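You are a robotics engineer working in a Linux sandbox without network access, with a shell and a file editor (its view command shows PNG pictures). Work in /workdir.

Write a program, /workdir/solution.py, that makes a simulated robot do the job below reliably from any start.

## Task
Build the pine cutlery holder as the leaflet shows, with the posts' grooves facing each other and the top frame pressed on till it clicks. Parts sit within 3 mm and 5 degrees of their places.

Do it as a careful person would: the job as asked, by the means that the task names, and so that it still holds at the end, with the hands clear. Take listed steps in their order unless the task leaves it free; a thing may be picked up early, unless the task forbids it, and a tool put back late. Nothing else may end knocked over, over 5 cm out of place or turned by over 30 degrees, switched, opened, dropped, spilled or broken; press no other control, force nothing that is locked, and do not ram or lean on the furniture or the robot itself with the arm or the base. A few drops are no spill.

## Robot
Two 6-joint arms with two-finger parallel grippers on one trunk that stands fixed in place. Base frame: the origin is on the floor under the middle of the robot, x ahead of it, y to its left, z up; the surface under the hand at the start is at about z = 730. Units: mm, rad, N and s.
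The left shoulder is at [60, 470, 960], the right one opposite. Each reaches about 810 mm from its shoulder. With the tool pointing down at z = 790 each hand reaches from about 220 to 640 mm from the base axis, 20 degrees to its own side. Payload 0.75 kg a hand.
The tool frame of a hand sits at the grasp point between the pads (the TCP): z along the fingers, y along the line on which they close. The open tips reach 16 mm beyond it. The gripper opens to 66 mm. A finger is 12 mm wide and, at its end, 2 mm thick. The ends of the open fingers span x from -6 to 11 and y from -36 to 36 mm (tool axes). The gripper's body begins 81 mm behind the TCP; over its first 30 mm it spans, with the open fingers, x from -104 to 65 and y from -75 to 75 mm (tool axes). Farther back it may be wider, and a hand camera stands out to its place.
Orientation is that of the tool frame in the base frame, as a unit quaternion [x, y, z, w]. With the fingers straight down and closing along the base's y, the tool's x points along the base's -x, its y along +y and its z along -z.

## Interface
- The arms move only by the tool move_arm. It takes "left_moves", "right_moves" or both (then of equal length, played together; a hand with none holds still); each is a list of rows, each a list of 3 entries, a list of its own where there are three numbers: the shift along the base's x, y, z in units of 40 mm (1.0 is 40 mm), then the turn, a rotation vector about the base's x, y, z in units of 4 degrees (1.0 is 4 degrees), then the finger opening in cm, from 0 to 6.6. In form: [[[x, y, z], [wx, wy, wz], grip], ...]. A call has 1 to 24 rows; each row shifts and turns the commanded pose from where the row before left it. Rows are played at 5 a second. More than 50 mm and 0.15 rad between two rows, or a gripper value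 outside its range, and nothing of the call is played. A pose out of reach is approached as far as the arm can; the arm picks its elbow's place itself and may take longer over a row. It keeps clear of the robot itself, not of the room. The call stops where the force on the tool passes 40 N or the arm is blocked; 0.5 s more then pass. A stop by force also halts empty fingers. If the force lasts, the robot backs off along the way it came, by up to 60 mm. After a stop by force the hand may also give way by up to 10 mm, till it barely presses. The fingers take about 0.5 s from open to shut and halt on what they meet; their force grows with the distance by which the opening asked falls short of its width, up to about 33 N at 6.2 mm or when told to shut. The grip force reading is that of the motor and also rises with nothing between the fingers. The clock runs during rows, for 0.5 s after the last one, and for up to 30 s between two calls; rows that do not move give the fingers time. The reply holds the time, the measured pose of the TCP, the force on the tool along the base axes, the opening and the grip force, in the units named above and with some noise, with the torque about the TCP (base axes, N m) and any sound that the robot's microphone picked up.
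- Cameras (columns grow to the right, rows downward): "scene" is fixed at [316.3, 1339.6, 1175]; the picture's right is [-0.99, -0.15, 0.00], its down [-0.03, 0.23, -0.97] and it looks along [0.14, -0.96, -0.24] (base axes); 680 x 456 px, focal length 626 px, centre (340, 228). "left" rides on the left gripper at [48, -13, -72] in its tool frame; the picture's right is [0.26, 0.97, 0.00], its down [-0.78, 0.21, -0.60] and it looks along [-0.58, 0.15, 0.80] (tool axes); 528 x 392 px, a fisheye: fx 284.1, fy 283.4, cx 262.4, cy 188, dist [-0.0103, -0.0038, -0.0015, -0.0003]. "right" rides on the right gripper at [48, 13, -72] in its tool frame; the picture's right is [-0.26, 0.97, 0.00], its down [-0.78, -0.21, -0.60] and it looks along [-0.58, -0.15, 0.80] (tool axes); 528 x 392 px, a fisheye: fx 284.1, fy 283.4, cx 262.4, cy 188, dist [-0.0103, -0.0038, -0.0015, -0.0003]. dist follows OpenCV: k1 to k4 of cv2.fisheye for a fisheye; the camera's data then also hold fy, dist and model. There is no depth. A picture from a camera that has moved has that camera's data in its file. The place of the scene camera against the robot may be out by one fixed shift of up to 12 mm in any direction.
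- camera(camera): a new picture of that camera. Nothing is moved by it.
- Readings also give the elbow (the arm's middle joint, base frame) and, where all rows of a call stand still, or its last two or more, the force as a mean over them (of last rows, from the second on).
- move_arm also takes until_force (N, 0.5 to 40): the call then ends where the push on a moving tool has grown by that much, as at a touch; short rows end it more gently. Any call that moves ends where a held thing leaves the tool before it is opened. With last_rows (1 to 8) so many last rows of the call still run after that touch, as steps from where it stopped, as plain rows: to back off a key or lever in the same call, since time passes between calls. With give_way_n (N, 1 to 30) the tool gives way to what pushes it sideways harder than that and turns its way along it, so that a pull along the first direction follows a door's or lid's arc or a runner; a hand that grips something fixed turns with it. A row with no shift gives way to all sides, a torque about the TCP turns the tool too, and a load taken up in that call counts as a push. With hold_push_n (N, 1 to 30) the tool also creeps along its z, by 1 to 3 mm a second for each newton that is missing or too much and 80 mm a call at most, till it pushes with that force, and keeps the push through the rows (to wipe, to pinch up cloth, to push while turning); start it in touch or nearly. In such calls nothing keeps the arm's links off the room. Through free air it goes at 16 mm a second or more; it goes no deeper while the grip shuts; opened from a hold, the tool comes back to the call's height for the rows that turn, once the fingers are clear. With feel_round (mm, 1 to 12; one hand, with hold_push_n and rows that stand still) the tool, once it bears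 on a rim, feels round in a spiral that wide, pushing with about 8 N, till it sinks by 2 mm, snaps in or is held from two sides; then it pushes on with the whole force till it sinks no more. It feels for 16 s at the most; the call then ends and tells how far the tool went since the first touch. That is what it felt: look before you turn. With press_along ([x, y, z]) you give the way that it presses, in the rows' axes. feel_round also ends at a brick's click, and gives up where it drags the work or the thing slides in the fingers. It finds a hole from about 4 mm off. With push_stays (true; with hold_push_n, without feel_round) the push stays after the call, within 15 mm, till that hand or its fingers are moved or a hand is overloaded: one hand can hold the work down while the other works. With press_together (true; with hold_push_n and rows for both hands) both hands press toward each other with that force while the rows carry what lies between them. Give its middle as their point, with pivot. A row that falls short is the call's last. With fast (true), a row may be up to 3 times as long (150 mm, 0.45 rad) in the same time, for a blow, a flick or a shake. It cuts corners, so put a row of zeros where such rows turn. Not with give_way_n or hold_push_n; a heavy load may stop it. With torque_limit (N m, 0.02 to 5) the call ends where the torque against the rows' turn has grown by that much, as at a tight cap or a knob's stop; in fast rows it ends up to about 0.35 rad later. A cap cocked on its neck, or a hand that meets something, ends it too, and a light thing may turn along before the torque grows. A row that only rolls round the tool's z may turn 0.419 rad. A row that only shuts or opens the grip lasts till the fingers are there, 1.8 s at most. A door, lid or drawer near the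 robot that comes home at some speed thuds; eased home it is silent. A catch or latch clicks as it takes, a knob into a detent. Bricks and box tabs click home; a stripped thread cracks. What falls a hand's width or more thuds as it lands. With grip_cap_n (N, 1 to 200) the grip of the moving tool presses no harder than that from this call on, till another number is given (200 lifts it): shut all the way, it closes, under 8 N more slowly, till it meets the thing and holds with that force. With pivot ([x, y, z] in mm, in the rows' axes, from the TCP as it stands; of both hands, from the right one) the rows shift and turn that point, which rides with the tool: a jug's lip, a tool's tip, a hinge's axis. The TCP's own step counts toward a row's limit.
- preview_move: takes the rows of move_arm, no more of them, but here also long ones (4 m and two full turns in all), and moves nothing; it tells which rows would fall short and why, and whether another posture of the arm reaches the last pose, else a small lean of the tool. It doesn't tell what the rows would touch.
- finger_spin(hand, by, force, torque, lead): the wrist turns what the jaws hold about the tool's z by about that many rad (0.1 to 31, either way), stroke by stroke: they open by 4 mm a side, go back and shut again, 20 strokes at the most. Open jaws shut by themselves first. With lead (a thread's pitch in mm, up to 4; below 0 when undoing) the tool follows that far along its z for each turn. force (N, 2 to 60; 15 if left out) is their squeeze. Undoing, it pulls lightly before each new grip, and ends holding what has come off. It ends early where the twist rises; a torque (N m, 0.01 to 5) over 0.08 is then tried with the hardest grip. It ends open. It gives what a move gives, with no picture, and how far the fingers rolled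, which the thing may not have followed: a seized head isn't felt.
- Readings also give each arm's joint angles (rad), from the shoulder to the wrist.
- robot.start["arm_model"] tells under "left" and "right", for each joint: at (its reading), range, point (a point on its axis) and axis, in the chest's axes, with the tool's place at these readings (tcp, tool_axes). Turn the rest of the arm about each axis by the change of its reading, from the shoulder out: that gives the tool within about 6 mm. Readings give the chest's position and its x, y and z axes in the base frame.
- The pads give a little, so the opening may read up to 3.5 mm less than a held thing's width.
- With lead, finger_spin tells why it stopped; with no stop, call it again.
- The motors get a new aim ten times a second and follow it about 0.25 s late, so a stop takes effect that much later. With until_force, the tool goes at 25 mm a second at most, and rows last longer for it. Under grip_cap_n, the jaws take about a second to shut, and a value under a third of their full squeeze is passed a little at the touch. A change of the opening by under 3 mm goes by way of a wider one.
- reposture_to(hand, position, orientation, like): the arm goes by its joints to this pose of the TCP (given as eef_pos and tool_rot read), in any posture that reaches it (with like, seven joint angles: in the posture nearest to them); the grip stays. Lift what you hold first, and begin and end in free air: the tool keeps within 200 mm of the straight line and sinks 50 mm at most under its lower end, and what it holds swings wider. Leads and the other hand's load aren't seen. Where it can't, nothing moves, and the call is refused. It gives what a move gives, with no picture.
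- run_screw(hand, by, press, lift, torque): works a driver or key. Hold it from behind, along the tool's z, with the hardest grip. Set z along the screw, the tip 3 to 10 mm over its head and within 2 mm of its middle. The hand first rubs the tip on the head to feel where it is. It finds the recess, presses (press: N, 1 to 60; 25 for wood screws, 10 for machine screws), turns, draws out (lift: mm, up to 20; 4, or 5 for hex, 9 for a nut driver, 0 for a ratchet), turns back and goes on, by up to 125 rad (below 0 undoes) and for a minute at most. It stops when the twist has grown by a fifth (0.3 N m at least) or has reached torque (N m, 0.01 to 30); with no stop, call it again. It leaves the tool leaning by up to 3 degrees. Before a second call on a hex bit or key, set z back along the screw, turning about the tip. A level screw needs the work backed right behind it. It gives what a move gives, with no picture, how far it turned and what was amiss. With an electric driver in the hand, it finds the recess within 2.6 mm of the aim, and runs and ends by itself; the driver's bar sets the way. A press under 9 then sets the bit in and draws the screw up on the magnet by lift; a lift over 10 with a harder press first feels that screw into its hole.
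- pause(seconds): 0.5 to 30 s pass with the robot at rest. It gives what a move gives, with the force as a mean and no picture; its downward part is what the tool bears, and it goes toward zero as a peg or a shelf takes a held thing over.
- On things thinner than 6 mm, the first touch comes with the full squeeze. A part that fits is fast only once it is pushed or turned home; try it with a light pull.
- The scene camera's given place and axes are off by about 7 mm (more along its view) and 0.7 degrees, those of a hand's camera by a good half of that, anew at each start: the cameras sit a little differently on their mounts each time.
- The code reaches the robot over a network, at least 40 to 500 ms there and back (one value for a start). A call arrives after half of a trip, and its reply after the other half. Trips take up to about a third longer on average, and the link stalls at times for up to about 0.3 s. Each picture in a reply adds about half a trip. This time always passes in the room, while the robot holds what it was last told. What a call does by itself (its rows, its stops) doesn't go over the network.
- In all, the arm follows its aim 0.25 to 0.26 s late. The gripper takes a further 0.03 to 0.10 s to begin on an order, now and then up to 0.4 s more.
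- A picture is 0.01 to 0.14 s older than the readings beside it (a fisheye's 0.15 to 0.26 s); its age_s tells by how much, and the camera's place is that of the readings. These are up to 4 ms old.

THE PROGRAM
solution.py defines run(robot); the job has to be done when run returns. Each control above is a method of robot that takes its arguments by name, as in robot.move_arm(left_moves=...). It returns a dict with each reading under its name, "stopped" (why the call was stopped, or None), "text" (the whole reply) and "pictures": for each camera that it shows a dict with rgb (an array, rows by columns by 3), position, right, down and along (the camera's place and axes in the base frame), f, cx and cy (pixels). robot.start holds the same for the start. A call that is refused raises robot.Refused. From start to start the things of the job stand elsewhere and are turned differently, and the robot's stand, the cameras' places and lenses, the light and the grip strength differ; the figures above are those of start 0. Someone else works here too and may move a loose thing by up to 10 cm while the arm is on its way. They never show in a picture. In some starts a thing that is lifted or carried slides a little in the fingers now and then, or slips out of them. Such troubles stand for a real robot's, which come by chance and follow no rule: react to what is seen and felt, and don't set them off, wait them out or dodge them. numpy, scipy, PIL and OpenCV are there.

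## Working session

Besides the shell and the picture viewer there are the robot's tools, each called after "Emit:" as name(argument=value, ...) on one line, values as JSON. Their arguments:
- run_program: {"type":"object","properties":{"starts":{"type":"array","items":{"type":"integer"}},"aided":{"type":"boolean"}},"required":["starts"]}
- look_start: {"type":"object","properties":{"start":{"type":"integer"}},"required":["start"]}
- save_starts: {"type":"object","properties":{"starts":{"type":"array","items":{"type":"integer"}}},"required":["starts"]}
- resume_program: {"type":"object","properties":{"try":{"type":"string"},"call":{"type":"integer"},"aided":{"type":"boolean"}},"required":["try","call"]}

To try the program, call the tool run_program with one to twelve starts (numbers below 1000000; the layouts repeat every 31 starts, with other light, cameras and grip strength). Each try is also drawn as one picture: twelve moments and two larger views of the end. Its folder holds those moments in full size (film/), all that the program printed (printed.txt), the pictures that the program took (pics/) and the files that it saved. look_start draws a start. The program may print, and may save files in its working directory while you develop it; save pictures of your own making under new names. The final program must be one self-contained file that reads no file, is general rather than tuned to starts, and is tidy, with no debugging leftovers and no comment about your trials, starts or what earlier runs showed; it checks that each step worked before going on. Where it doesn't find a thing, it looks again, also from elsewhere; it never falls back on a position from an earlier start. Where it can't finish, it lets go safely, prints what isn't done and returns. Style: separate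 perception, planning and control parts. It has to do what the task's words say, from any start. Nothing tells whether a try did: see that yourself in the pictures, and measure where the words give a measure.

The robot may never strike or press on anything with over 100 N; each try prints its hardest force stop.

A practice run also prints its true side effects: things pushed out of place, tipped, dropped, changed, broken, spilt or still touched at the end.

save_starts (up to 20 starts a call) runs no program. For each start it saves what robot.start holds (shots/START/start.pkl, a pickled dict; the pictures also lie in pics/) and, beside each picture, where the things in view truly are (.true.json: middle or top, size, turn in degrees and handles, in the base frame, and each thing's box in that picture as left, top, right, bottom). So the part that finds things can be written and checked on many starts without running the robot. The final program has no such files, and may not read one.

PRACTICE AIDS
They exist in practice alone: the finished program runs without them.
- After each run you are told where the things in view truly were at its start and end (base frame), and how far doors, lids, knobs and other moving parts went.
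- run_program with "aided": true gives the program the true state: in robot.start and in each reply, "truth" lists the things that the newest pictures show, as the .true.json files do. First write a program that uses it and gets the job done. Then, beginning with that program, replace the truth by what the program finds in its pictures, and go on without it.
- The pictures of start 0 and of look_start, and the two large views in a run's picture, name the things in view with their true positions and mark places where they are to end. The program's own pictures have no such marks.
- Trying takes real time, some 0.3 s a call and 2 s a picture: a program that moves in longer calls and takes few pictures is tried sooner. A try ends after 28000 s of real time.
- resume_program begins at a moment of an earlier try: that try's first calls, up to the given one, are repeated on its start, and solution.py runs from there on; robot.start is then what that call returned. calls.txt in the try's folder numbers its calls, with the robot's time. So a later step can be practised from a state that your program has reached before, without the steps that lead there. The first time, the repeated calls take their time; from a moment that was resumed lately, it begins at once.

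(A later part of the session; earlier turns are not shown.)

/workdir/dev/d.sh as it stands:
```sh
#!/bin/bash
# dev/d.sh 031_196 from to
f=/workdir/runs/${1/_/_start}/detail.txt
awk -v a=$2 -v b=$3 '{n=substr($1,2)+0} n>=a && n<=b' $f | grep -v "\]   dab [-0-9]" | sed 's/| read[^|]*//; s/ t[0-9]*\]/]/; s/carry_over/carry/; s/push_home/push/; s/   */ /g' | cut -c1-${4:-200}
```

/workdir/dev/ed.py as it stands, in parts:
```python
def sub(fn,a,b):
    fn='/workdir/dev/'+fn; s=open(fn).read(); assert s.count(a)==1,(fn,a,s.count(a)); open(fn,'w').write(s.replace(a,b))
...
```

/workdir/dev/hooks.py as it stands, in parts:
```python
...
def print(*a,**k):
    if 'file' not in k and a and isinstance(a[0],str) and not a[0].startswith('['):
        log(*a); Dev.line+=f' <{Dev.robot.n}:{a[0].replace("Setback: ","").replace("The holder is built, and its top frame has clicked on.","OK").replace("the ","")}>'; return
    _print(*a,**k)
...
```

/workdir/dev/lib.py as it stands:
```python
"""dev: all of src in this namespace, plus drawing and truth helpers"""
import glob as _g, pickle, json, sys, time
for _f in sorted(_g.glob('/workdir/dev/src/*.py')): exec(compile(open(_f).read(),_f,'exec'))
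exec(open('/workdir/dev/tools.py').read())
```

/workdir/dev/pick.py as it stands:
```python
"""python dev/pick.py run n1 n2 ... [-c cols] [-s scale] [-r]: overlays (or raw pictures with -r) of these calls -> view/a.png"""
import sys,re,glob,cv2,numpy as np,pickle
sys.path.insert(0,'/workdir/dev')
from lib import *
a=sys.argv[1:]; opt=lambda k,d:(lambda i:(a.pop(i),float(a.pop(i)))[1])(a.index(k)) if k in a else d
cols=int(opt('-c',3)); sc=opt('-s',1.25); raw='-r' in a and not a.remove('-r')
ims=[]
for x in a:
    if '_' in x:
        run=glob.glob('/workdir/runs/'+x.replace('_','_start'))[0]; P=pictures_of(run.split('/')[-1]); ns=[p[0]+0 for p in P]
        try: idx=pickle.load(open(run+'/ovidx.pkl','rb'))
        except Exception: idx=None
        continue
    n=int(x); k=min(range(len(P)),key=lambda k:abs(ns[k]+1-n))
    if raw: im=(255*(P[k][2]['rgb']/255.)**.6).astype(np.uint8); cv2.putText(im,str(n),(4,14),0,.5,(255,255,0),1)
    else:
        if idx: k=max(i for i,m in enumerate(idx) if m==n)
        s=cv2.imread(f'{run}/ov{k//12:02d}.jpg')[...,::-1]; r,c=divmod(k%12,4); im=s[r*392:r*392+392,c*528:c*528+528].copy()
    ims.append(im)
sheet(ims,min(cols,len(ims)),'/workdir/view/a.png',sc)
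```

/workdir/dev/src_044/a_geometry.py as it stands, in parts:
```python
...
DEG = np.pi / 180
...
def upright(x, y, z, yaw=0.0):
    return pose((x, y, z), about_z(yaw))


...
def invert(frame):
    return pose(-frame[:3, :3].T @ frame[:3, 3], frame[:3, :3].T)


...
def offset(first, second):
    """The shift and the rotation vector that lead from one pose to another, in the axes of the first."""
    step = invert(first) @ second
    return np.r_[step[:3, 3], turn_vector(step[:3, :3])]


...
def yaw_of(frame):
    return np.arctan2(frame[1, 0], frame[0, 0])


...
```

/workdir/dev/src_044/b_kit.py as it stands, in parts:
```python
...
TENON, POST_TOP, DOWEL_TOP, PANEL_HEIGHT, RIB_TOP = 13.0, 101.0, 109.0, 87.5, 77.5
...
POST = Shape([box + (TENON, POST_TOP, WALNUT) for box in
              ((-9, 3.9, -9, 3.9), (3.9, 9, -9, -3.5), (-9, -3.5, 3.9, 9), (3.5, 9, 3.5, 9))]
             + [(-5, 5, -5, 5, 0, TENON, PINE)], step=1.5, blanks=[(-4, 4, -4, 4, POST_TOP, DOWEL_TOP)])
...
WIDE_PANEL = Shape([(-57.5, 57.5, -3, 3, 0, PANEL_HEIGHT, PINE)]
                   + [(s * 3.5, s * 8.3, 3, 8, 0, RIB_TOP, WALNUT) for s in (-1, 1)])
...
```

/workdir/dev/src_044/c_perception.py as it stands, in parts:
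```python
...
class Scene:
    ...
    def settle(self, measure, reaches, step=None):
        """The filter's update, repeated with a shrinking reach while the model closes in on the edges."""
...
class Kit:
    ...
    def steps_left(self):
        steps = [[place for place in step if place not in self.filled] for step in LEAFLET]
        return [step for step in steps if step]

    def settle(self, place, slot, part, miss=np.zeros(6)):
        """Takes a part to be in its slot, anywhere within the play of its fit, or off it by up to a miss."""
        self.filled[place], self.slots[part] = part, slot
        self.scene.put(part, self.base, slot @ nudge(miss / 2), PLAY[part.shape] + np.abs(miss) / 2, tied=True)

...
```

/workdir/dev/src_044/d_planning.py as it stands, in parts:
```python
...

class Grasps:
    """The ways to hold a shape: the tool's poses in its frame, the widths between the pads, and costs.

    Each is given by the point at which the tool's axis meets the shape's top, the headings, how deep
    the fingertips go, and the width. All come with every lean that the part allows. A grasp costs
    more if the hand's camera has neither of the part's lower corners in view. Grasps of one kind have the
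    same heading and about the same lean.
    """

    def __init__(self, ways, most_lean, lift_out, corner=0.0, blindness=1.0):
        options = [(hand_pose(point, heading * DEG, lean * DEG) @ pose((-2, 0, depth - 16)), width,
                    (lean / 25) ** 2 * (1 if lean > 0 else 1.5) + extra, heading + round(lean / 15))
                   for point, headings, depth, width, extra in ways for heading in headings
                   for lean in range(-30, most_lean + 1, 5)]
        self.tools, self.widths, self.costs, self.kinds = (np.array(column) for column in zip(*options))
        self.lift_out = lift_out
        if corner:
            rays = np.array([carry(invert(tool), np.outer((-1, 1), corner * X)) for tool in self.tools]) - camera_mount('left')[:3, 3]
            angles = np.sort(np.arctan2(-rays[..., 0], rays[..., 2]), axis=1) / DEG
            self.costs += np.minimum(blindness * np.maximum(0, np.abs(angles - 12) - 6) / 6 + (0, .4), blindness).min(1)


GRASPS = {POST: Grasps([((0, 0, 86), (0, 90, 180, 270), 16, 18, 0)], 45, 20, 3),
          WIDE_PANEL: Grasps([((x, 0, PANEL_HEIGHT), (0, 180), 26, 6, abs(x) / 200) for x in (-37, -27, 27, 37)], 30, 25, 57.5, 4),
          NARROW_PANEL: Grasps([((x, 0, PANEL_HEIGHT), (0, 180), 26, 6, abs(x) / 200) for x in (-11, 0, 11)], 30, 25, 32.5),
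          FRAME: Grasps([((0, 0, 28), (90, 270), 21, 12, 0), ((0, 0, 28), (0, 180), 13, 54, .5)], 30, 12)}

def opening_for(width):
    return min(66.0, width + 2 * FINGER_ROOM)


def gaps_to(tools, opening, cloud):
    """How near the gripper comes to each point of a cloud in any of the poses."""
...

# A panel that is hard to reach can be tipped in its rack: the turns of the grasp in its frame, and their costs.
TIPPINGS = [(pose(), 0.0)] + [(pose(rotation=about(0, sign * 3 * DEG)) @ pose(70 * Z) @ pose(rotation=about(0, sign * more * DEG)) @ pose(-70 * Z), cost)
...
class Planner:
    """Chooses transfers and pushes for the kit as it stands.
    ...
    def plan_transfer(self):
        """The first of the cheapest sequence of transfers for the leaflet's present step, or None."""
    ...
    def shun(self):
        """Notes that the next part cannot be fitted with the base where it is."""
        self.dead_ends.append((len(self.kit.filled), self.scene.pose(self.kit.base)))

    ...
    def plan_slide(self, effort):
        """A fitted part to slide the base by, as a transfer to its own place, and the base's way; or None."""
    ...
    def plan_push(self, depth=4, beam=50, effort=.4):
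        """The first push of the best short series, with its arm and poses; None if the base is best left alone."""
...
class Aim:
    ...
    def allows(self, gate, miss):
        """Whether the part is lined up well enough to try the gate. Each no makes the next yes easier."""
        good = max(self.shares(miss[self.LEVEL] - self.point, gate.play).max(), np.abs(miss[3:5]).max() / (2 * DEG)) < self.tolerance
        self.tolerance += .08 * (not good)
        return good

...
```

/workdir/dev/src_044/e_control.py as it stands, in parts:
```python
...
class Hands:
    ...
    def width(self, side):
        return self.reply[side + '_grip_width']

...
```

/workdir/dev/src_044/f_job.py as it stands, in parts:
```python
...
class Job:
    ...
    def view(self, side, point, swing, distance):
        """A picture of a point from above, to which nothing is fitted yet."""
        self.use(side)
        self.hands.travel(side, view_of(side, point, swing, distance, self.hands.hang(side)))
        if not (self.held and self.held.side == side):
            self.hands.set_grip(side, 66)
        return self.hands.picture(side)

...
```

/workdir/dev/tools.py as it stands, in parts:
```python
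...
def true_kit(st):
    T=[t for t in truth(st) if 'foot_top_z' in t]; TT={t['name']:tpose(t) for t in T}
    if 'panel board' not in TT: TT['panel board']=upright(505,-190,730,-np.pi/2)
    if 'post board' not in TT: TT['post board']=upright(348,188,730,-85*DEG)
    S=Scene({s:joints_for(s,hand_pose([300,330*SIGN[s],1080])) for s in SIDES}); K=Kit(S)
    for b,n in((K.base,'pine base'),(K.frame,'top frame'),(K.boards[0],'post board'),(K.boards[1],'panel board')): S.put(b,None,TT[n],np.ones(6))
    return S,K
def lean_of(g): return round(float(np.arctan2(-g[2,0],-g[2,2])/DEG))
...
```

```bash
cd /workdir/dev; python - <<'EOF'
from ed import *
sub(D, '''    Each is given by the point at which the tool's axis meets the shape's top, the headings, how deep
    the fingertips go, and the width. All come with every lean that the part allows. A grasp costs
    more if the hand's camera has neither of the part's lower corners in view. Grasps of one kind have the
    same heading and about the same lean.
    """

    def __init__(self, ways, most_lean, lift_out, corner=0.0, blindness=1.0):
''', '''    Each is given by the point at which the tool's axis meets the shape's top, the headings, how deep
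    the fingertips go, and the width. All come with every lean that keeps the fingers off the part's ribs.
    A grasp costs more if the hand's camera has neither of the part's lower corners in view. Grasps of one
    kind have the same heading and about the same lean.
    """

    def __init__(self, ways, most_lean, lift_out, corner=0.0, blindness=1.0, ribs=np.zeros((0, 3))):
''')
sub(D, '''                   for lean in range(-30, most_lean + 1, 5)]
''', '''                   for lean in range(-30, most_lean + 1, 5)]
        options = [option for option in options if (gaps_to(option[0][None], option[1], ribs) > 5.5).all()]
''')
src=open(D).read()
a=src.index('def opening_for(width):'); b=src.index('# A panel that is hard to reach')
block=src[a:b]
src=src[:a]+src[b:]
src=src.replace('class Grasps:', block+'class Grasps:')
open(D,'w').write(src)
sub(D, '''for x in (-37, -27, 27, 37)], 30, 25, 57.5, 4),''', '''for x in (-37, -27, 27, 37)], 30, 25, 57.5, 4,
                             WIDE_PANEL.points[WIDE_PANEL.points[:, 1] > 4]),''')
EOF
sed -n 45,105p src/d_planning.py
cat > t49.py <<'EOF'
from lib import *
import lib
seed=int(sys.argv[1]); blind=float(sys.argv[2]); xs=eval(sys.argv[3])
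GRASPS[WIDE_PANEL]=Grasps([((x, 0, PANEL_HEIGHT), (0, 180), 26, 6, abs(x) / 200) for x in xs], 30, 25, 57.5, blind, WIDE_PANEL.points[WIDE_PANEL.points[:, 1] > 4])
rng=np.random.default_rng(seed)
for st in (map(int,sys.argv[4:]) if sys.argv[4:] else range(31)):
    S,K=true_kit(st); P=Planner(K); t=time.time(); s=f'{st:2d} '; fails=0; worst=0
    while len(K.steps_left())>3 and fails<4:
        for n in range(8):
            if not K.filled and (r:=P.plan_push()):
                push,side,tools=r; m=push.motion[-1]
                K.base.local=K.base.local@upright(*(m[:2,3]*rng.normal(.9,.1)+rng.normal(0,2,2)),0,yaw_of(m)*rng.normal(1,.2)+rng.normal(0,.04)); s+='P'
            elif K.filled and (r:=P.plan_slide(1+n)):
                h,way=r; sl=upright(*h.slot[:3,3]); K.base.local=way[-1]@sl@upright(*rng.normal(0,1.5,2),0,rng.choice([-1,1])*(.12 if h.part.shape is POST else .02))@invert(sl); s+='S'
            else: break
        x=P.plan_transfer()
        if not x: s+=' NONE '; P.shun(); fails+=1; continue
        if x.place.name[0]=='w':
            G=GRASPS[WIDE_PANEL]; k=np.abs(G.tools-x.grasp).sum((1,2)).argmin(); l=lean_of(x.grasp)
            b=G.costs[k]-(l/25)**2*(1 if l>0 else 1.5)-.15
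            s+=f' w{x.side[0]}{l}g{-np.sign(x.grasp[0,0])*(x.grasp[0,3]-10*x.grasp[0,2]+2*x.grasp[0,0]):.0f}'+(f'T{np.linalg.norm(offset(x.grasp,x.pickup)[3:])/DEG:.0f}' if not np.allclose(x.grasp,x.pickup) else '')+f'({x.cost:.1f})'+(f'BLIND{b/blind*6+6:.0f}' if b>.4*blind else '')+' '
        else: s+='c'
        K.settle(x.place,x.slot,x.part)
    print(s,f'({time.time()-t:.0f}s)',flush=True)
EOF
L="1 5 8 10 13 16 19 21 24 27 28 29 30 2"
(timeout 560 python t49.py 1 4 "(-37,-27,27,37)" $L > /tmp/a.txt &  timeout 560 python t49.py 1 8 "(-37,-27,27,37)" $L > /tmp/b.txt; wait); cat /tmp/a.txt; echo; cat /tmp/b.txt
```

```text
def opening_for(width):
    return min(66.0, width + 2 * FINGER_ROOM)


def gaps_to(tools, opening, cloud):
    """How near the gripper comes to each point of a cloud in any of the poses."""
    local = (cloud - tools[:, None, :3, 3]) @ tools[:, :3, :3]
    near = (np.abs(local - (-25, 0, -105)) < (115, 90, 135)).all(2)
    gaps = np.full(near.shape, np.inf)
    gaps[near] = np.min([(local[near] @ faces[:, :3].T + faces[:, 3]).max(1) for faces in gripper_faces(opening)], axis=0)
    return gaps.min(0)


class Grasps:
    """The ways to hold a shape: the tool's poses in its frame, the widths between the pads, and costs.

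    Each is given by the point at which the tool's axis meets the shape's top, the headings, how deep
    the fingertips go, and the width. All come with every lean that keeps the fingers off the part's ribs.
    A grasp costs more if the hand's camera has neither of the part's lower corners in view. Grasps of one
    kind have the same heading and about the same lean.
    """

    def __init__(self, ways, most_lean, lift_out, corner=0.0, blindness=1.0, ribs=np.zeros((0, 3))):
        options = [(hand_pose(point, heading * DEG, lean * DEG) @ pose((-2, 0, depth - 16)), width,
                    (lean / 25) ** 2 * (1 if lean > 0 else 1.5) + extra, heading + round(lean / 15))
                   for point, headings, depth, width, extra in ways for heading in headings
                   for lean in range(-30, most_lean + 1, 5)]
        options = [option for option in options if (gaps_to(option[0][None], option[1], ribs) > 5.5).all()]
        self.tools, self.widths, self.costs, self.kinds = (np.array(column) for column in zip(*options))
        self.lift_out = lift_out
        if corner:
            rays = np.array([carry(invert(tool), np.outer((-1, 1), corner * X)) for tool in self.tools]) - camera_mount('left')[:3, 3]
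            angles = np.sort(np.arctan2(-rays[..., 0], rays[..., 2]), axis=1) / DEG
            self.costs += np.minimum(blindness * np.maximum(0, np.abs(angles - 12) - 6) / 6 + (0, .4), blindness).min(1)


GRASPS = {POST: Grasps([((0, 0, 86), (0, 90, 180, 270), 16, 18, 0)], 45, 20, 3),
          WIDE_PANEL: Grasps([((x, 0, PANEL_HEIGHT), (0, 180), 26, 6, abs(x) / 200) for x in (-37, -27, 27, 37)], 30, 25, 57.5, 4,
                             WIDE_PANEL.points[WIDE_PANEL.points[:, 1] > 4]),
          NARROW_PANEL: Grasps([((x, 0, PANEL_HEIGHT), (0, 180), 26, 6, abs(x) / 200) for x in (-11, 0, 11)], 30, 25, 32.5),
          FRAME: Grasps([((0, 0, 28), (90, 270), 21, 12, 0), ((0, 0, 28), (0, 180), 13, 54, .5)], 30, 12)}


# A panel that is hard to reach can be tipped in its rack: the turns of the grasp in its frame, and their costs.
TIPPINGS = [(pose(), 0.0)] + [(pose(rotation=about(0, sign * 3 * DEG)) @ pose(70 * Z) @ pose(rotation=about(0, sign * more * DEG)) @ pose(-70 * Z), cost)
                              for more, cost in ((0, 1.5), (3, 4.0)) for sign in (-1, 1)]


class Transfer:
    """One way to take a part to a place: by which arm, with which grasp, into which slot of which holder.

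    The tool comes to the part in the pose `pickup`, which is the grasp unless the part is tipped.
    """

    def __init__(self, side, part, holder, place, slot, index, cost, tipping=pose()):
        self.side, self.part, self.holder, self.place, self.slot, self.cost = side, part, holder, place, slot, cost
        self.grasp, self.width = GRASPS[part.shape].tools[index], GRASPS[part.shape].widths[index]
        self.pickup, self.kind = tipping @ self.grasp, (part, side, GRASPS[part.shape].kinds[index])
        self.blockers = self.origin = None

 1 PPPcccScS wl10g-37(1.9) S wl5g-37(1.2)  (6s)
 5 PPcSccc wl10g-37(2.2) S wl-30g37(5.0)BLIND9  (3s)
 8 PPPPPPPPcSccScS wl5g-37(0.4)  wl10g-37(1.9)  (9s)
10 Pcccc wl5g-37(0.3) S wl5g-37(0.5)  (3s)
13 PPPcSccc wl5g-37(0.8)  wl-30g37(5.4)BLIND9  (6s)
16 PPcSccc wl5g-37(1.0)  wl-30g37T6(10.2)BLIND9  (5s)
19 PPPcccc wl0g-37(0.2)  wl5g-37(0.3)  (4s)
21 PPPcSccSc wl-30g37(5.2)BLIND9 S wl-30g37(4.9)BLIND9  (5s)
24 PcSccc wl5g-37(0.4)  wl10g-37T3(3.5)  (3s)
27 PcSccc wl5g-37(0.4)  wl5g-37(0.7)  (4s)
28 PccccS wl5g-37(0.4)  wl5g-37(0.5)  (3s)
29 Pcccc wl0g-27(0.2)  wl0g-27(0.3)  (2s)
30 PccScc wl0g-37(0.3)  wl5g-37(0.6)  (3s)
 2 PcSccc wl0g-27(0.2)  wl5g-37(0.8)  (3s)

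 1 PPPcccScS wl25g27(2.3) S wl5g-37(1.2)  (6s)
 5 PPcSccc wl10g-37(3.3) S wl-30g37(7.2)BLIND9  (3s)
 8 PPPPPPPPcSccScS wl5g-37(0.4) S wl5g-37(0.7)  (9s)
10 Pcccc wl5g-37(0.3) S wl5g-37(0.4)  (2s)
13 PPcSccc wl5g-37(0.9) S wl10g-37T3(5.0)  (6s)
16 PPcSccc wl5g-37(0.9)  wl-30g37T6(12.5)BLIND9  (5s)
19 PPPcccc wl0g-37(0.2)  wl5g-37(0.3)  (4s)
21 PPPcSccScS NONE S wl-30g37(7.3)BLIND9  wl15g-37T6(12.6)BLIND10  (6s)
24 PcScccS wl5g-37(0.4)  wl25g27T3(4.0)  (4s)
27 PcSccc wl5g-37(0.4) S wl5g-37(0.4)  (4s)
28 PccccS wl0g-37(0.4) S wl5g-37(0.3)  (4s)
29 Pcccc wl0g-37(0.3)  wl0g-27(0.2)  (2s)
30 PccScc wl5g-37(0.4)  wl5g-37(0.7)  (3s)
 2 Pcccc wl0g-37(0.3) S wl5g-37(0.4)  (3s)
```

```bash
cd /workdir/dev; L="1 5 8 13 16 21 24 25 3"
(timeout 560 python t49.py 2 4 "(-37,-27,27,34,39)" $L > /tmp/a.txt &  timeout 560 python t49.py 2 5 "(-39,-32,-27,27,34)" $L > /tmp/b.txt; wait); cat /tmp/a.txt; echo; cat /tmp/b.txt; cd ..; dev/d.sh 044_269 500 640 170 | grep -v "look" | head -70
```

```text
 1 PPPcccc wl10g-37(2.0) S wl10g-39(1.4)  (5s)
 5 PPPccccS wl10g-37(1.8) S wl10g-39(1.4)  (3s)
 8 PPPPPPPPcScSccS wl5g-37(0.4)  wl10g-39(1.1)  (8s)
13 PPcSccc wl5g-37(0.8)  wl-30g34(4.6)BLIND9  (5s)
16 PPcScccS wl5g-37(0.9)  wl-30g34T6(9.8)BLIND9  (5s)
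21 PPPcSccc wl-30g34(4.7)BLIND9 S wl15g-39(3.4)BLIND10  (5s)
24 PcSccc wl5g-37(0.5)  wl-30g34(4.5)BLIND9  (3s)
25 Pcccc wl0g-27(0.2)  wl5g-37(0.8)  (3s)
 3 Pcccc wl0g-27(0.2)  wl0g-27(0.3)  (3s)

 1 PPPcccc wl10g-39(1.6) S wl-30g34(4.7)BLIND9  (5s)
 5 PPPcScccS wl10g-39(1.7) S wl10g-34(4.7)BLIND9  (4s)
 8 PPPPPPPPcSccSc wl5g-34(0.5)  wl10g-39(1.6)  (8s)
13 PPcSccc wl5g-39(0.8)  wl-30g34(5.0)BLIND9  (5s)
16 PPcScccS wl5g-39(0.9) S wl-30g34T6(10.3)BLIND9  (6s)
21 PPPcScScSc wl-30g34(4.7)BLIND9 S wl-30g34(5.0)BLIND9  (5s)
24 PcSccc wl5g-39(0.5)  wl-30g34(4.9)BLIND9  (3s)
25 PcccSc wl0g-27(0.3)  wl0g-27(0.2)  (3s)
 3 Pcccc wl0g-34(0.3)  wl0g-27(0.3)  (3s)
[500] locate base True 447.33 -53.89 729.96 -0.03 0.07 -177.63 base:105/0.82/0.99
[500] == wide panel left part 5 lean 30 at [20. 0. 80.] slot [ 0. -37.] cost 5.5 tip [0. 0. 0.]
[509] shut 5.0 30.9
[515] carry h 123.8 seen 3.33 0.49 123.40 -0.15 -0.37 -0.19 | held -1.58 0.18 -0.73 0.28 -0.76 0.77 | F [-2. 5. -1.] 0.80 0.86 b5,p0,p10
[517] carry h 102.0 seen 3.04 0.53 101.90 -0.30 -0.13 -0.17 | held -1.53 0.32 -0.66 -0.06 -0.68 0.77 | F [ 0. -2. -1.] 0.77 0.85 b1,p0,p10
[519] dab h 102.3 seen 0.92 -0.32 102.29 0.06 -0.01 -0.02 | held -1.58 0.28 -0.63 -0.04 -0.71 0.79 | F [ 1. -2. 2.] 0.82 0.86 b1,p0,p10
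[521] lower h 93.6 seen -0.62 2.14 93.39 0.59 0.25 -0.16 | held -1.56 0.11 -0.81 0.31 -0.82 0.78 | F [ 0. -1. 2.] 0.76 0.86 b1,p0,p10
[523] dab h 91.8 seen 0.17 0.03 91.67 0.03 -0.10 -0.19 | held -1.41 0.12 -0.92 0.31 -0.72 0.79 | F [ 1. -3. 2.] 0.78 0.87 b1,p0,p10
[525] lower h 88.9 seen -2.17 0.29 88.36 0.34 -0.56 -0.35 | held -1.51 0.14 -0.96 0.29 0.20 0.85 | F [ 2. -5. 5.] 0.81 0.87 b1,p0,p10
[525] blocked 88.0 mates [87.8 88.9] -> aim [-0.48 -0.09 0. ]
[527] dab h 90.7 seen 0.02 -0.24 90.40 0.02 -0.34 -0.23 | held -1.49 0.11 -0.91 0.36 0.46 0.89 | F [ 2. -1. 2.] 0.78 0.87 b1,p0,p10
[529] lower h 89.3 seen -2.70 0.29 89.24 0.39 -0.02 -0.05 | held -1.44 0.12 -0.90 0.35 0.54 0.86 | F [ 1. -2. 5.] 0.80 0.86 b1,p0,p10
[529] blocked 88.0 mates [89.2 89.3] -> aim [-0.41 0.19 0.03]
[531] dab h 91.1 seen -0.33 -0.25 91.02 -0.01 -0.12 0.00 | held -1.47 0.14 -0.86 0.38 0.55 0.86 | F [ 1. -3. 2.] 0.76 0.86 b1,p0,p10
[533] dab h 92.1 seen -0.45 0.52 92.06 0.22 -0.07 0.05 | held -1.42 0.13 -0.82 0.33 0.63 0.82 | F [-0. -1. 2.] 0.79 0.86 b1,p0,p10
[535] lower h 89.6 seen -2.44 1.56 89.30 0.45 0.35 0.67 | held -1.56 0.18 -0.73 0.24 0.53 0.83 | F [ 1. -1. 4.] 0.78 0.86 b1,p0,p10
[535] blocked 88.0 mates [89.6 89. ] -> aim [-0.05 -0.49 0.13]
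[537] dab h 92.8 seen -0.31 0.39 92.72 0.09 0.03 -0.45 | held -1.60 0.21 -0.67 0.22 0.58 0.81 | F [-0. -2. 2.] 0.81 0.87 b1,p0,p10
[539] dab h 92.4 seen -0.05 0.13 92.37 0.13 0.01 0.17 | held -1.51 0.17 -0.69 0.34 0.66 0.80 | F [ 0. -2. 1.] 0.75 0.85 b1,p0,p10
[541] dab h 92.0 seen -1.46 -0.90 91.96 -0.06 -0.00 0.24 | held -1.41 0.18 -0.75 0.32 0.74 0.76 | F [ 1. -0. 3.] 0.78 0.86 b1,p0,p10
[543] lower h 91.0 seen -5.99 -1.67 87.82 -0.24 3.23 1.12 | held -0.98 0.43 -0.64 -0.49 -2.09 0.37 | F [ 1. -4. 4.] 0.73 0.87 b1,p0,p10
[543] blocked 88.0 mates [91. 84.7] -> aim [ 0.15 -0.27 0.18]
[545] dab h 89.5 seen 0.84 -0.86 89.36 0.03 -0.15 0.28 | held -0.44 0.45 -0.89 -0.46 -1.86 0.22 | F [ 1. -3. 3.] 0.72 0.86 b1,p0,p10
[547] dab h 91.2 seen 0.60 0.77 91.22 0.33 -0.00 0.20 | held -0.53 0.46 -0.79 -0.18 -1.96 0.18 | F [ 2. -1. 1.] 0.67 0.87 b1,p0,p10,p35,p35
[549] dab h 91.8 seen -0.09 -0.45 91.80 0.00 0.01 0.13 | held -0.59 0.52 -0.70 -0.29 -1.97 0.19 | F [ 1. -2. 1.] 0.78 0.86 b1,p0,p10
[551] lower h 90.7 seen -3.25 1.82 90.15 0.62 0.60 -0.49 | held -0.73 0.25 -0.98 0.14 -2.04 0.33 | F [ 3. -6. 7.] 0.80 0.86 b1,p0,p10
[551] blocked 88.0 mates [90.7 89.6] -> aim [-0.03 1.12 -0.08]
[553] dab h 90.2 seen 0.27 0.46 90.24 -0.08 -0.01 -0.13 | held -0.77 0.22 -1.12 0.24 -2.15 0.43 | F [ 1. -3. 2.] 0.80 0.88 b1,p0,p10,p35
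[555] dab h 91.8 seen 0.39 0.63 91.58 -0.28 -0.26 0.42 | held -0.82 0.43 -0.84 -0.16 -2.01 0.38 | F [-1. 2. 0.] 0.76 0.87 b1,p0,p10
[557] dab h 92.4 seen -0.16 2.39 92.35 0.37 0.01 -0.29 | held -0.84 0.29 -0.92 0.04 -2.09 0.39 | F [0. 0. 2.] 0.86 0.83 b1,p0,p10
[559] dab h 92.0 seen -0.06 1.78 91.99 0.27 -0.04 -0.34 | held -0.80 0.18 -1.08 0.34 -2.15 0.40 | F [ 0. -2. 2.] 0.66 0.87 b1,p0,p10,p35,p35
[561] dab h 93.6 seen -0.69 0.54 93.27 -0.76 0.37 -0.05 | held -1.32 0.35 -0.79 -0.42 -2.54 0.63 | F [ 0. -1. 2.] 0.74 0.85 b1,p0,p10
[563] lower h 92.9 seen -4.94 3.09 91.28 0.53 1.68 -0.23 | held -1.54 0.22 -0.91 -0.01 -3.36 0.69 | F [ 4. -9. 9.] 0.77 0.80 b1,p0,p10
[563] blocked 88.0 mates [92.9 89.7] -> aim [-0.03 1.12 -0.08]
[565] dab h 90.5 seen 0.51 0.43 90.35 -0.10 -0.19 -0.21 | held -1.31 0.12 -1.18 0.16 -3.25 0.77 | F [ 1. -2. 2.] 0.79 0.87 b1,p0,p10
[567] dab h 92.2 seen 0.74 0.52 91.71 -0.08 -0.52 -0.36 | held -1.03 0.12 -1.26 0.17 -2.95 0.71 | F [-1. 1. 1.] 0.84 0.87 b1,p0,p10
[569] dab h 91.8 seen -0.81 1.31 91.76 0.03 -0.09 -0.14 | held -0.96 0.23 -1.16 0.06 -2.81 0.59 | F [-0. -1. 3.] 0.72 0.88 b1,p0,p10
[571] lower h 90.7 seen -7.58 0.46 85.41 0.08 5.46 0.32 | held 0.17 0.55 -0.88 -0.07 -8.05 0.19 | F [ 2. -6. 5.] 0.78 0.85 b1,p0,p10
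[571] blocked 88.0 mates [90.7 80.1] -> aim [ 0.17 -1.09 -0.17]
[573] dab h 87.4 seen -1.08 -2.04 86.55 -0.84 0.87 -0.08 | held 0.06 0.54 -0.88 -0.47 -9.03 0.10 | F [ 6. -11. 4.] 0.72 0.86 b1,p0,p10
[575] dab h 88.8 seen -1.92 -1.82 88.16 -0.47 0.63 0.18 | held 0.02 0.56 -0.85 -0.50 -9.89 0.24 | F [ 2. -4. 0.] 0.78 0.83 b1,p0,p10
[577] dab h 90.4 seen 1.06 -0.02 90.16 -0.09 -0.24 0.56 | held 0.08 0.57 -0.80 -0.45 -9.78 0.28 | F [ 4. -8. 1.] 0.76 0.83 b1,p0,p10
[579] dab h 92.0 seen -0.93 -0.68 91.21 -0.22 0.80 -0.07 | held -0.47 0.55 -1.00 -0.45 -10.73 0.49 | F [ 2. -5. 1.] 0.82 0.86 b1,p0,p10
[581] lower h 83.0 seen 0.34 -1.29 82.89 -0.36 0.11 -0.08 | held -0.54 0.49 -1.09 -0.40 -10.86 0.61 | F [ 4. -7. 2.] 0.79 0.87 b1,p0,p10
[583] push dz -8.0 h 83.3 seen -0.87 0.33 82.87 0.34 0.49 0.07 | held -0.54 0.45 -1.11 -0.28 -10.88 0.65 | F [0. 0. 2.] 0.73 0.84 b3,p0,p10
[585] push dz -4.0 h 71.2 seen 0.64 -1.28 71.11 -0.35 0.11 -0.10 | held -0.53 0.46 -1.13 -0.30 -10.88 0.66 | F [ 4. -6. 1.] 0.78 0.85 b3,p0,p10
[587] push dz -10.0 h 68.8 seen -0.23 0.41 68.46 0.44 0.36 0.12 | held -0.53 0.45 -1.16 -0.23 -10.89 0.66 | F [ 1. -2. 3.] 0.76 0.84 b3,p0,p10
[589] push dz -4.0 h 60.8 seen 0.55 -0.28 60.72 0.31 0.11 -0.59 | held -0.49 0.39 -1.22 -0.04 -10.89 0.69 | F [-0. -0. 1.] 0.82 0.88 b3,p0,p10
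[591] push dz -10.0 h 55.3 seen -1.16 0.31 55.07 0.42 0.28 -0.65 | held -0.48 0.39 -1.21 -0.19 -10.93 0.59 | F [ 1. -1. 2.] 0.76 0.86 b3,p0,p10
[593] push dz -16.0 h 39.2 seen -0.88 0.48 38.92 0.46 0.26 -0.41 | held -0.46 0.34 -1.24 -0.17 -10.90 0.52 | F [ 0. -1. 3.] 0.87 0.87 b3,p0,p10
[595] push dz -20.0 h 18.1 seen -0.26 -0.43 18.03 0.37 -0.05 -0.17 | held -0.31 0.40 -1.19 -0.32 -10.62 0.41 | F [ 0. -0. 2.] 0.80 0.73 b3,p0,p10
[597] push dz -20.0 h 0.7 seen -1.94 0.40 0.59 0.60 -0.10 -0.13 | held -0.25 0.38 -1.17 -0.38 -10.33 0.26 | F [ 1. -2. 5.] 0.87 0.81 b3,p0,p10
[599] push dz -4.0 h 0.3 seen -1.54 -0.24 0.14 0.06 -0.13 0.13 | held -0.42 0.28 -1.52 -1.18 -10.03 0.16 | F [ 1. -2. 8.] 0.95 0.83 b3,p0,p10
[603] fitted wide panel dabs 23 blocked 7 final 0.00 0.00 0.00 0.00 0.00 0.00 part 5:103/0.32/0.85
[603] == end panel right part 7 lean 0 at [ 9. 0. 78.] slot [62. 0.] cost 0.1 tip [0. 0. 0.]
[616] shut 4.9 30.3
[620] carry h 122.8 seen -2.20 -0.60 122.77 -0.22 -0.06 -0.77 | held -0.96 -0.20 0.15 0.14 0.20 -0.07 | F [-7. -9. -2.] 1.00 0.86 b5,p0
[622] carry h 107.4 seen -1.30 1.92 107.28 0.21 0.20 0.91 | held -0.94 -0.20 0.11 0.08 0.17 -0.11 | F [-3. -2. -0.] 0.95 0.84 b1,p0
[624] dab h 99.1 seen -0.03 -0.23 99.04 -0.15 -0.15 -0.78 | held -0.93 -0.19 0.14 0.05 0.21 -0.13 | F [1. 1. 2.] 0.99 0.86 b1,p0
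[626] lower h 90.6 seen -0.72 0.27 90.55 -0.07 0.07 -0.79 | held -0.92 -0.19 0.16 0.04 0.22 -0.14 | F [1. 1. 3.] 0.99 0.85 b1,p0
[628] dab h 91.7 seen -0.44 0.49 91.68 -0.16 0.12 0.19 | held -0.93 -0.20 0.16 0.03 0.23 -0.12 | F [1. 0. 3.] 0.94 0.86 b1,p0
[630] dab h 90.4 seen 0.54 -0.60 90.36 -0.14 -0.08 -0.08 | held -0.93 -0.19 0.19 0.05 0.24 -0.15 | F [1. 0. 3.] 0.99 0.85 b1,p0
[632] dab h 91.0 seen 0.24 -0.35 90.99 -0.31 -0.08 -0.05 | held -0.94 -0.19 0.21 0.04 0.21 -0.16 | F [ 0. -0. 2.] 0.99 0.86 b1,p0
[634] lower h 85.4 seen -0.87 0.38 85.40 -0.29 -0.08 -0.05 | held -0.93 -0.19 0.22 0.03 0.26 -0.14 | F [1. 1. 2.] 1.00 0.85 b1,p0
[636] lower h 82.4 seen -0.44 -0.08 82.38 -0.29 -0.06 -0.02 | held -0.94 -0.20 0.20 0.04 0.21 -0.14 | F [1. 0. 2.] 1.00 0.86 b1,p0
[638] push dz -8.0 h 75.1 seen -0.21 -0.20 75.10 -0.23 0.02 -0.21 | held -0.94 -0.20 0.21 0.03 0.21 -0.12 | F [0. 2. 1.] 0.97 0.85 b3,p0
[640] push dz -14.0 h 60.0 seen 0.03 -0.24 59.96 -0.19 0.03 -0.07 | held -0.96 -0.21 0.21 0.07 0.20 -0.12 | F [2. 1. 3.] 1.00 0.85 b3,p0
```

```bash
cd /workdir; dev/d.sh 044_264 236 400 170 | grep -v "look\|dab" | head -70;  python dev/pick.py 044_253 245 252 256 -c 3 -s 1; ls runs/044_start253 | head -30
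```

```text
[237] lower h 86.2 seen -1.19 -0.55 85.81 -0.51 0.41 0.43 | held -2.14 0.17 1.10 -0.19 -1.55 -0.37 | F [ 5. -8. 1.] 0.66 0.78 b1,p0,p10,p35,p35
[245] lower h 86.5 seen 0.75 0.22 86.09 -0.30 -0.39 0.07 | held -1.40 0.35 1.22 0.07 -1.72 -0.15 | F [0. 0. 2.] 0.81 0.79 b1,p0,p10
[247] lower h 81.7 seen 0.03 -0.21 81.44 -0.39 -0.28 0.40 | held -1.22 0.34 1.21 0.08 -1.78 -0.12 | F [ 1. -1. 1.] 0.78 0.84 b1,p0,p10
[249] push dz -8.0 h 72.1 seen -0.93 -0.44 72.03 -0.28 -0.11 0.61 | held -1.21 0.35 1.20 0.08 -1.83 -0.13 | F [-1. 2. 2.] 0.82 0.85 b3,p0,p10
[251] push dz -14.0 h 61.4 seen 0.95 0.48 60.91 -0.22 -0.46 -0.22 | held -0.88 0.35 1.23 0.24 -1.99 0.07 | F [-1. -0. 3.] 0.83 0.85 b3,p0,p10
[253] push dz -20.0 h 41.2 seen -0.66 0.16 40.73 -0.35 -0.51 -0.54 | held -0.84 0.37 1.19 0.26 -2.09 0.03 | F [-0. -1. 2.] 0.94 0.90 b3,p0
[255] push dz -20.0 h 20.5 seen 0.50 0.22 19.99 -0.53 -0.56 -0.57 | held -0.94 0.36 1.23 0.23 -2.13 -0.04 | F [-0. 0. 3.] 0.88 0.89 b3,p0,p10
[257] push dz -20.0 h 2.8 seen 1.82 0.29 1.99 -0.35 -0.82 -0.48 | held -1.13 0.34 1.29 0.06 -2.15 -0.13 | F [ 1. -2. 2.] 0.90 0.89 b3,p0,p10
[259] push dz -6.3 h 0.1 seen 2.81 0.64 -0.91 -0.21 -1.02 -0.64 | held -1.10 0.39 1.18 0.21 -2.03 -0.07 | F [0. 0. 8.] 0.96 0.90 b3,p0
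[263] Setback: no arm can fit the wide panel.
[267] locate post board True 509.80 137.33 730.56 -0.00 -0.00 -106.69 post board:82/0.83/0.99
[271] locate panel board True 445.90 -403.68 729.42 -0.02 0.02 -94.39 panel board:83/0.99/0.95
[274] locate top frame True 463.37 -511.80 738.49 0.84 0.11 39.40 top frame:234/0.84/0.78
[277] locate base True 366.30 -78.38 730.35 0.02 -0.09 80.00 base:106/0.84/0.90
[277] == wide panel right part 5 lean 0 at [-25. 0. 78.] slot [ 0. 37.] cost 0.1 tip [0. 0. 0.]
[277] == slide (366,-78,80) -> (378,-102,80)
[286] shut 4.9 32.2
[290] slide_base h 3.8 seen 3.34 -0.89 3.01 -0.33 -0.79 0.04 | held -0.67 -0.30 0.06 0.40 -0.89 0.04 | F [ 2. 6. -1.] 0.84 0.87 b5,p0,p10
[292] slide_base h 3.8 seen 3.61 -1.17 3.23 -0.45 -0.57 -0.15 | held -0.70 -0.29 0.13 0.51 -0.96 0.02 | F [ 2. 5. -2.] 0.84 0.86 b5,p0,p10
[294] push dz -7.3 h 1.4 seen 3.48 -0.95 0.75 -0.48 -0.69 0.16 | held -0.75 -0.31 0.51 0.93 -1.47 -0.15 | F [2. 6. 3.] 0.85 0.90 b3,p0,p10
[296] push dz -4.0 h 0.1 seen 2.86 -0.76 -0.34 -0.34 -0.41 0.28 | held -0.83 -0.40 0.89 0.88 -1.42 -0.12 | F [-1. 1. 4.] 0.71 0.87 b3,p0,p10
[298] push dz -3.6 h -0.9 seen 2.30 -0.59 -1.19 -0.30 -0.34 0.46 | held -0.84 -0.39 1.11 0.87 -1.38 -0.09 | F [-3. -1. 7.] 0.64 0.83 b3,p0
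[302] slid to (375,-100,81) final 0.00 0.00 0.00 0.00 0.00 0.00
[302] == wide panel right part 5 lean 0 at [-25. 0. 78.] slot [ 0. 37.] cost 0.1 tip [0. 0. 0.]
[302] == slide (375,-100,81) -> (375,-108,81)
[311] shut 5.0 32.7
[315] slide_base h 5.6 seen 3.69 -0.99 4.55 -0.39 -1.13 -0.34 | held -0.38 -0.12 -0.96 0.30 -1.09 -0.02 | F [ 2. 4. -1.] 0.81 0.88 b5,p0,p10
[317] push dz -8.0 h 3.8 seen 2.21 -0.78 3.25 -0.30 -0.57 -0.08 | held -0.42 -0.13 -0.92 0.40 -1.00 0.02 | F [0. 2. 2.] 0.80 0.81 b3,p0,p10
[319] push dz -4.0 h 1.7 seen 2.13 -0.75 1.30 -0.26 -0.40 -0.17 | held -0.51 -0.12 -0.89 0.51 -0.98 0.07 | F [-0. 1. 4.] 0.79 0.86 b3,p0,p10
[321] push dz -5.2 h 1.2 seen 1.87 -0.71 0.42 -0.37 -0.82 0.03 | held -0.70 -0.31 -0.96 0.73 -1.65 0.07 | F [-1. -1. 12.] 0.56 0.85 b3,p0,p10,p35,p35
[325] slid to (374,-106,81) final 0.00 0.00 0.00 0.00 0.00 0.00
[325] Setback: no arm can fit the wide panel.
[332] locate post board True 506.21 136.10 730.45 0.05 -0.01 -106.57 post board:82/0.92/1.00
[336] locate panel board True 445.31 -404.08 729.04 -0.02 -0.00 -94.30 panel board:81/0.99/0.95
[339] locate top frame True 463.79 -511.79 737.59 0.67 -0.26 39.57 top frame:234/0.85/0.81
[342] locate base True 372.97 -106.39 730.24 0.02 -0.06 81.74 base:106/0.81/0.87
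[342] == wide panel right part 5 lean 0 at [-25. 0. 78.] slot [ 0. 37.] cost 0.1 tip [0. 0. 0.]
[342] == slide (373,-106,82) -> (373,-130,82)
[349] shut 5.1 31.4
[353] slide_base h 4.7 seen 3.33 -0.67 3.85 0.34 -0.87 -0.83 | held -0.14 -0.10 0.74 0.22 -1.15 -0.08 | F [ 3. 8. -1.] 0.81 0.86 b5,p0,p10
[355] slide_base h 4.0 seen 3.30 -0.61 3.26 0.51 -0.80 -1.00 | held -0.13 -0.11 0.75 0.28 -1.16 -0.12 | F [ 4. 8. -1.] 0.82 0.88 b5,p0,p10
[357] push dz -7.5 h 1.9 seen 2.96 -0.55 1.44 0.40 -0.47 -0.85 | held -0.18 -0.20 0.84 0.50 -1.24 -0.10 | F [0. 2. 3.] 0.85 0.90 b3,p0,p10
[359] push dz -4.0 h 1.6 seen 2.88 -0.70 0.79 0.34 -0.87 -0.76 | held -0.22 -0.29 0.89 0.82 -1.89 -0.01 | F [-0. 3. 6.] 0.70 0.85 b3,p0,p10
[363] slid to (369,-130,82) final 0.00 0.00 0.00 0.00 0.00 0.00
[363] == wide panel right part 5 lean 0 at [-25. 0. 78.] slot [ 0. 37.] cost 0.1 tip [0. 0. 0.]
[363] == slide (369,-130,82) -> (417,-82,166)
[368] shut 4.6 32.3
[374] slide_base h 4.5 seen 2.93 -0.07 3.37 -0.29 -1.20 0.75 | held -1.33 -0.22 0.57 0.37 -1.50 -0.06 | F [1. 0. 0.] 0.71 0.80 b5,p0,p10
[376] push dz -8.0 h 3.5 seen 3.13 0.22 1.95 0.07 -1.59 0.53 | held -1.33 -0.23 0.69 0.50 -1.49 -0.02 | F [-1. -1. 4.] 0.76 0.83 b3,p0,p10
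[378] push dz -4.0 h 2.2 seen 3.20 0.35 0.64 -0.07 -1.58 0.44 | held -1.28 -0.26 0.82 0.78 -1.37 0.07 | F [-2. -1. 7.] 0.58 0.86 b3,p0,p10,p35,p35
[382] slid to (417,-82,166) final 0.00 0.00 0.00 0.00 0.00 0.00
[382] == wide panel left part 6 lean -30 at [24. 0. 78.] slot [ 0. -37.] cost 10.7 tip [ 5.2 -0. 3. ]
[391] shut 4.9 32.0
[398] carry h 114.4 seen 4.12 3.99 113.84 0.59 -0.57 0.01 | held 0.31 0.20 2.83 0.06 -0.29 0.09 | F [ 5. -9. -0.] 0.80 0.78 b5,p0,p10
[400] carry h 106.7 seen 0.14 -0.88 106.39 0.18 0.31 0.16 | held 0.24 0.26 2.90 0.04 -0.20 0.05 | F [-1. 1. -0.] 0.84 0.76 b1,p0,p10
calls.txt
cp132.pkl
cp162.pkl
cp188.pkl
cp212.pkl
cp22.pkl
cp236.pkl
cp282.pkl
cp307.pkl
cp31.pkl
cp355.pkl
cp401.pkl
cp438.pkl
cp484.pkl
cp62.pkl
cp93.pkl
detail.txt
film
film.png
log.pkl
ov00.jpg
ov01.jpg
ov02.jpg
ov03.jpg
ov04.jpg
ov05.jpg
ov06.jpg
ov07.jpg
ov08.jpg
ov09.jpg
```

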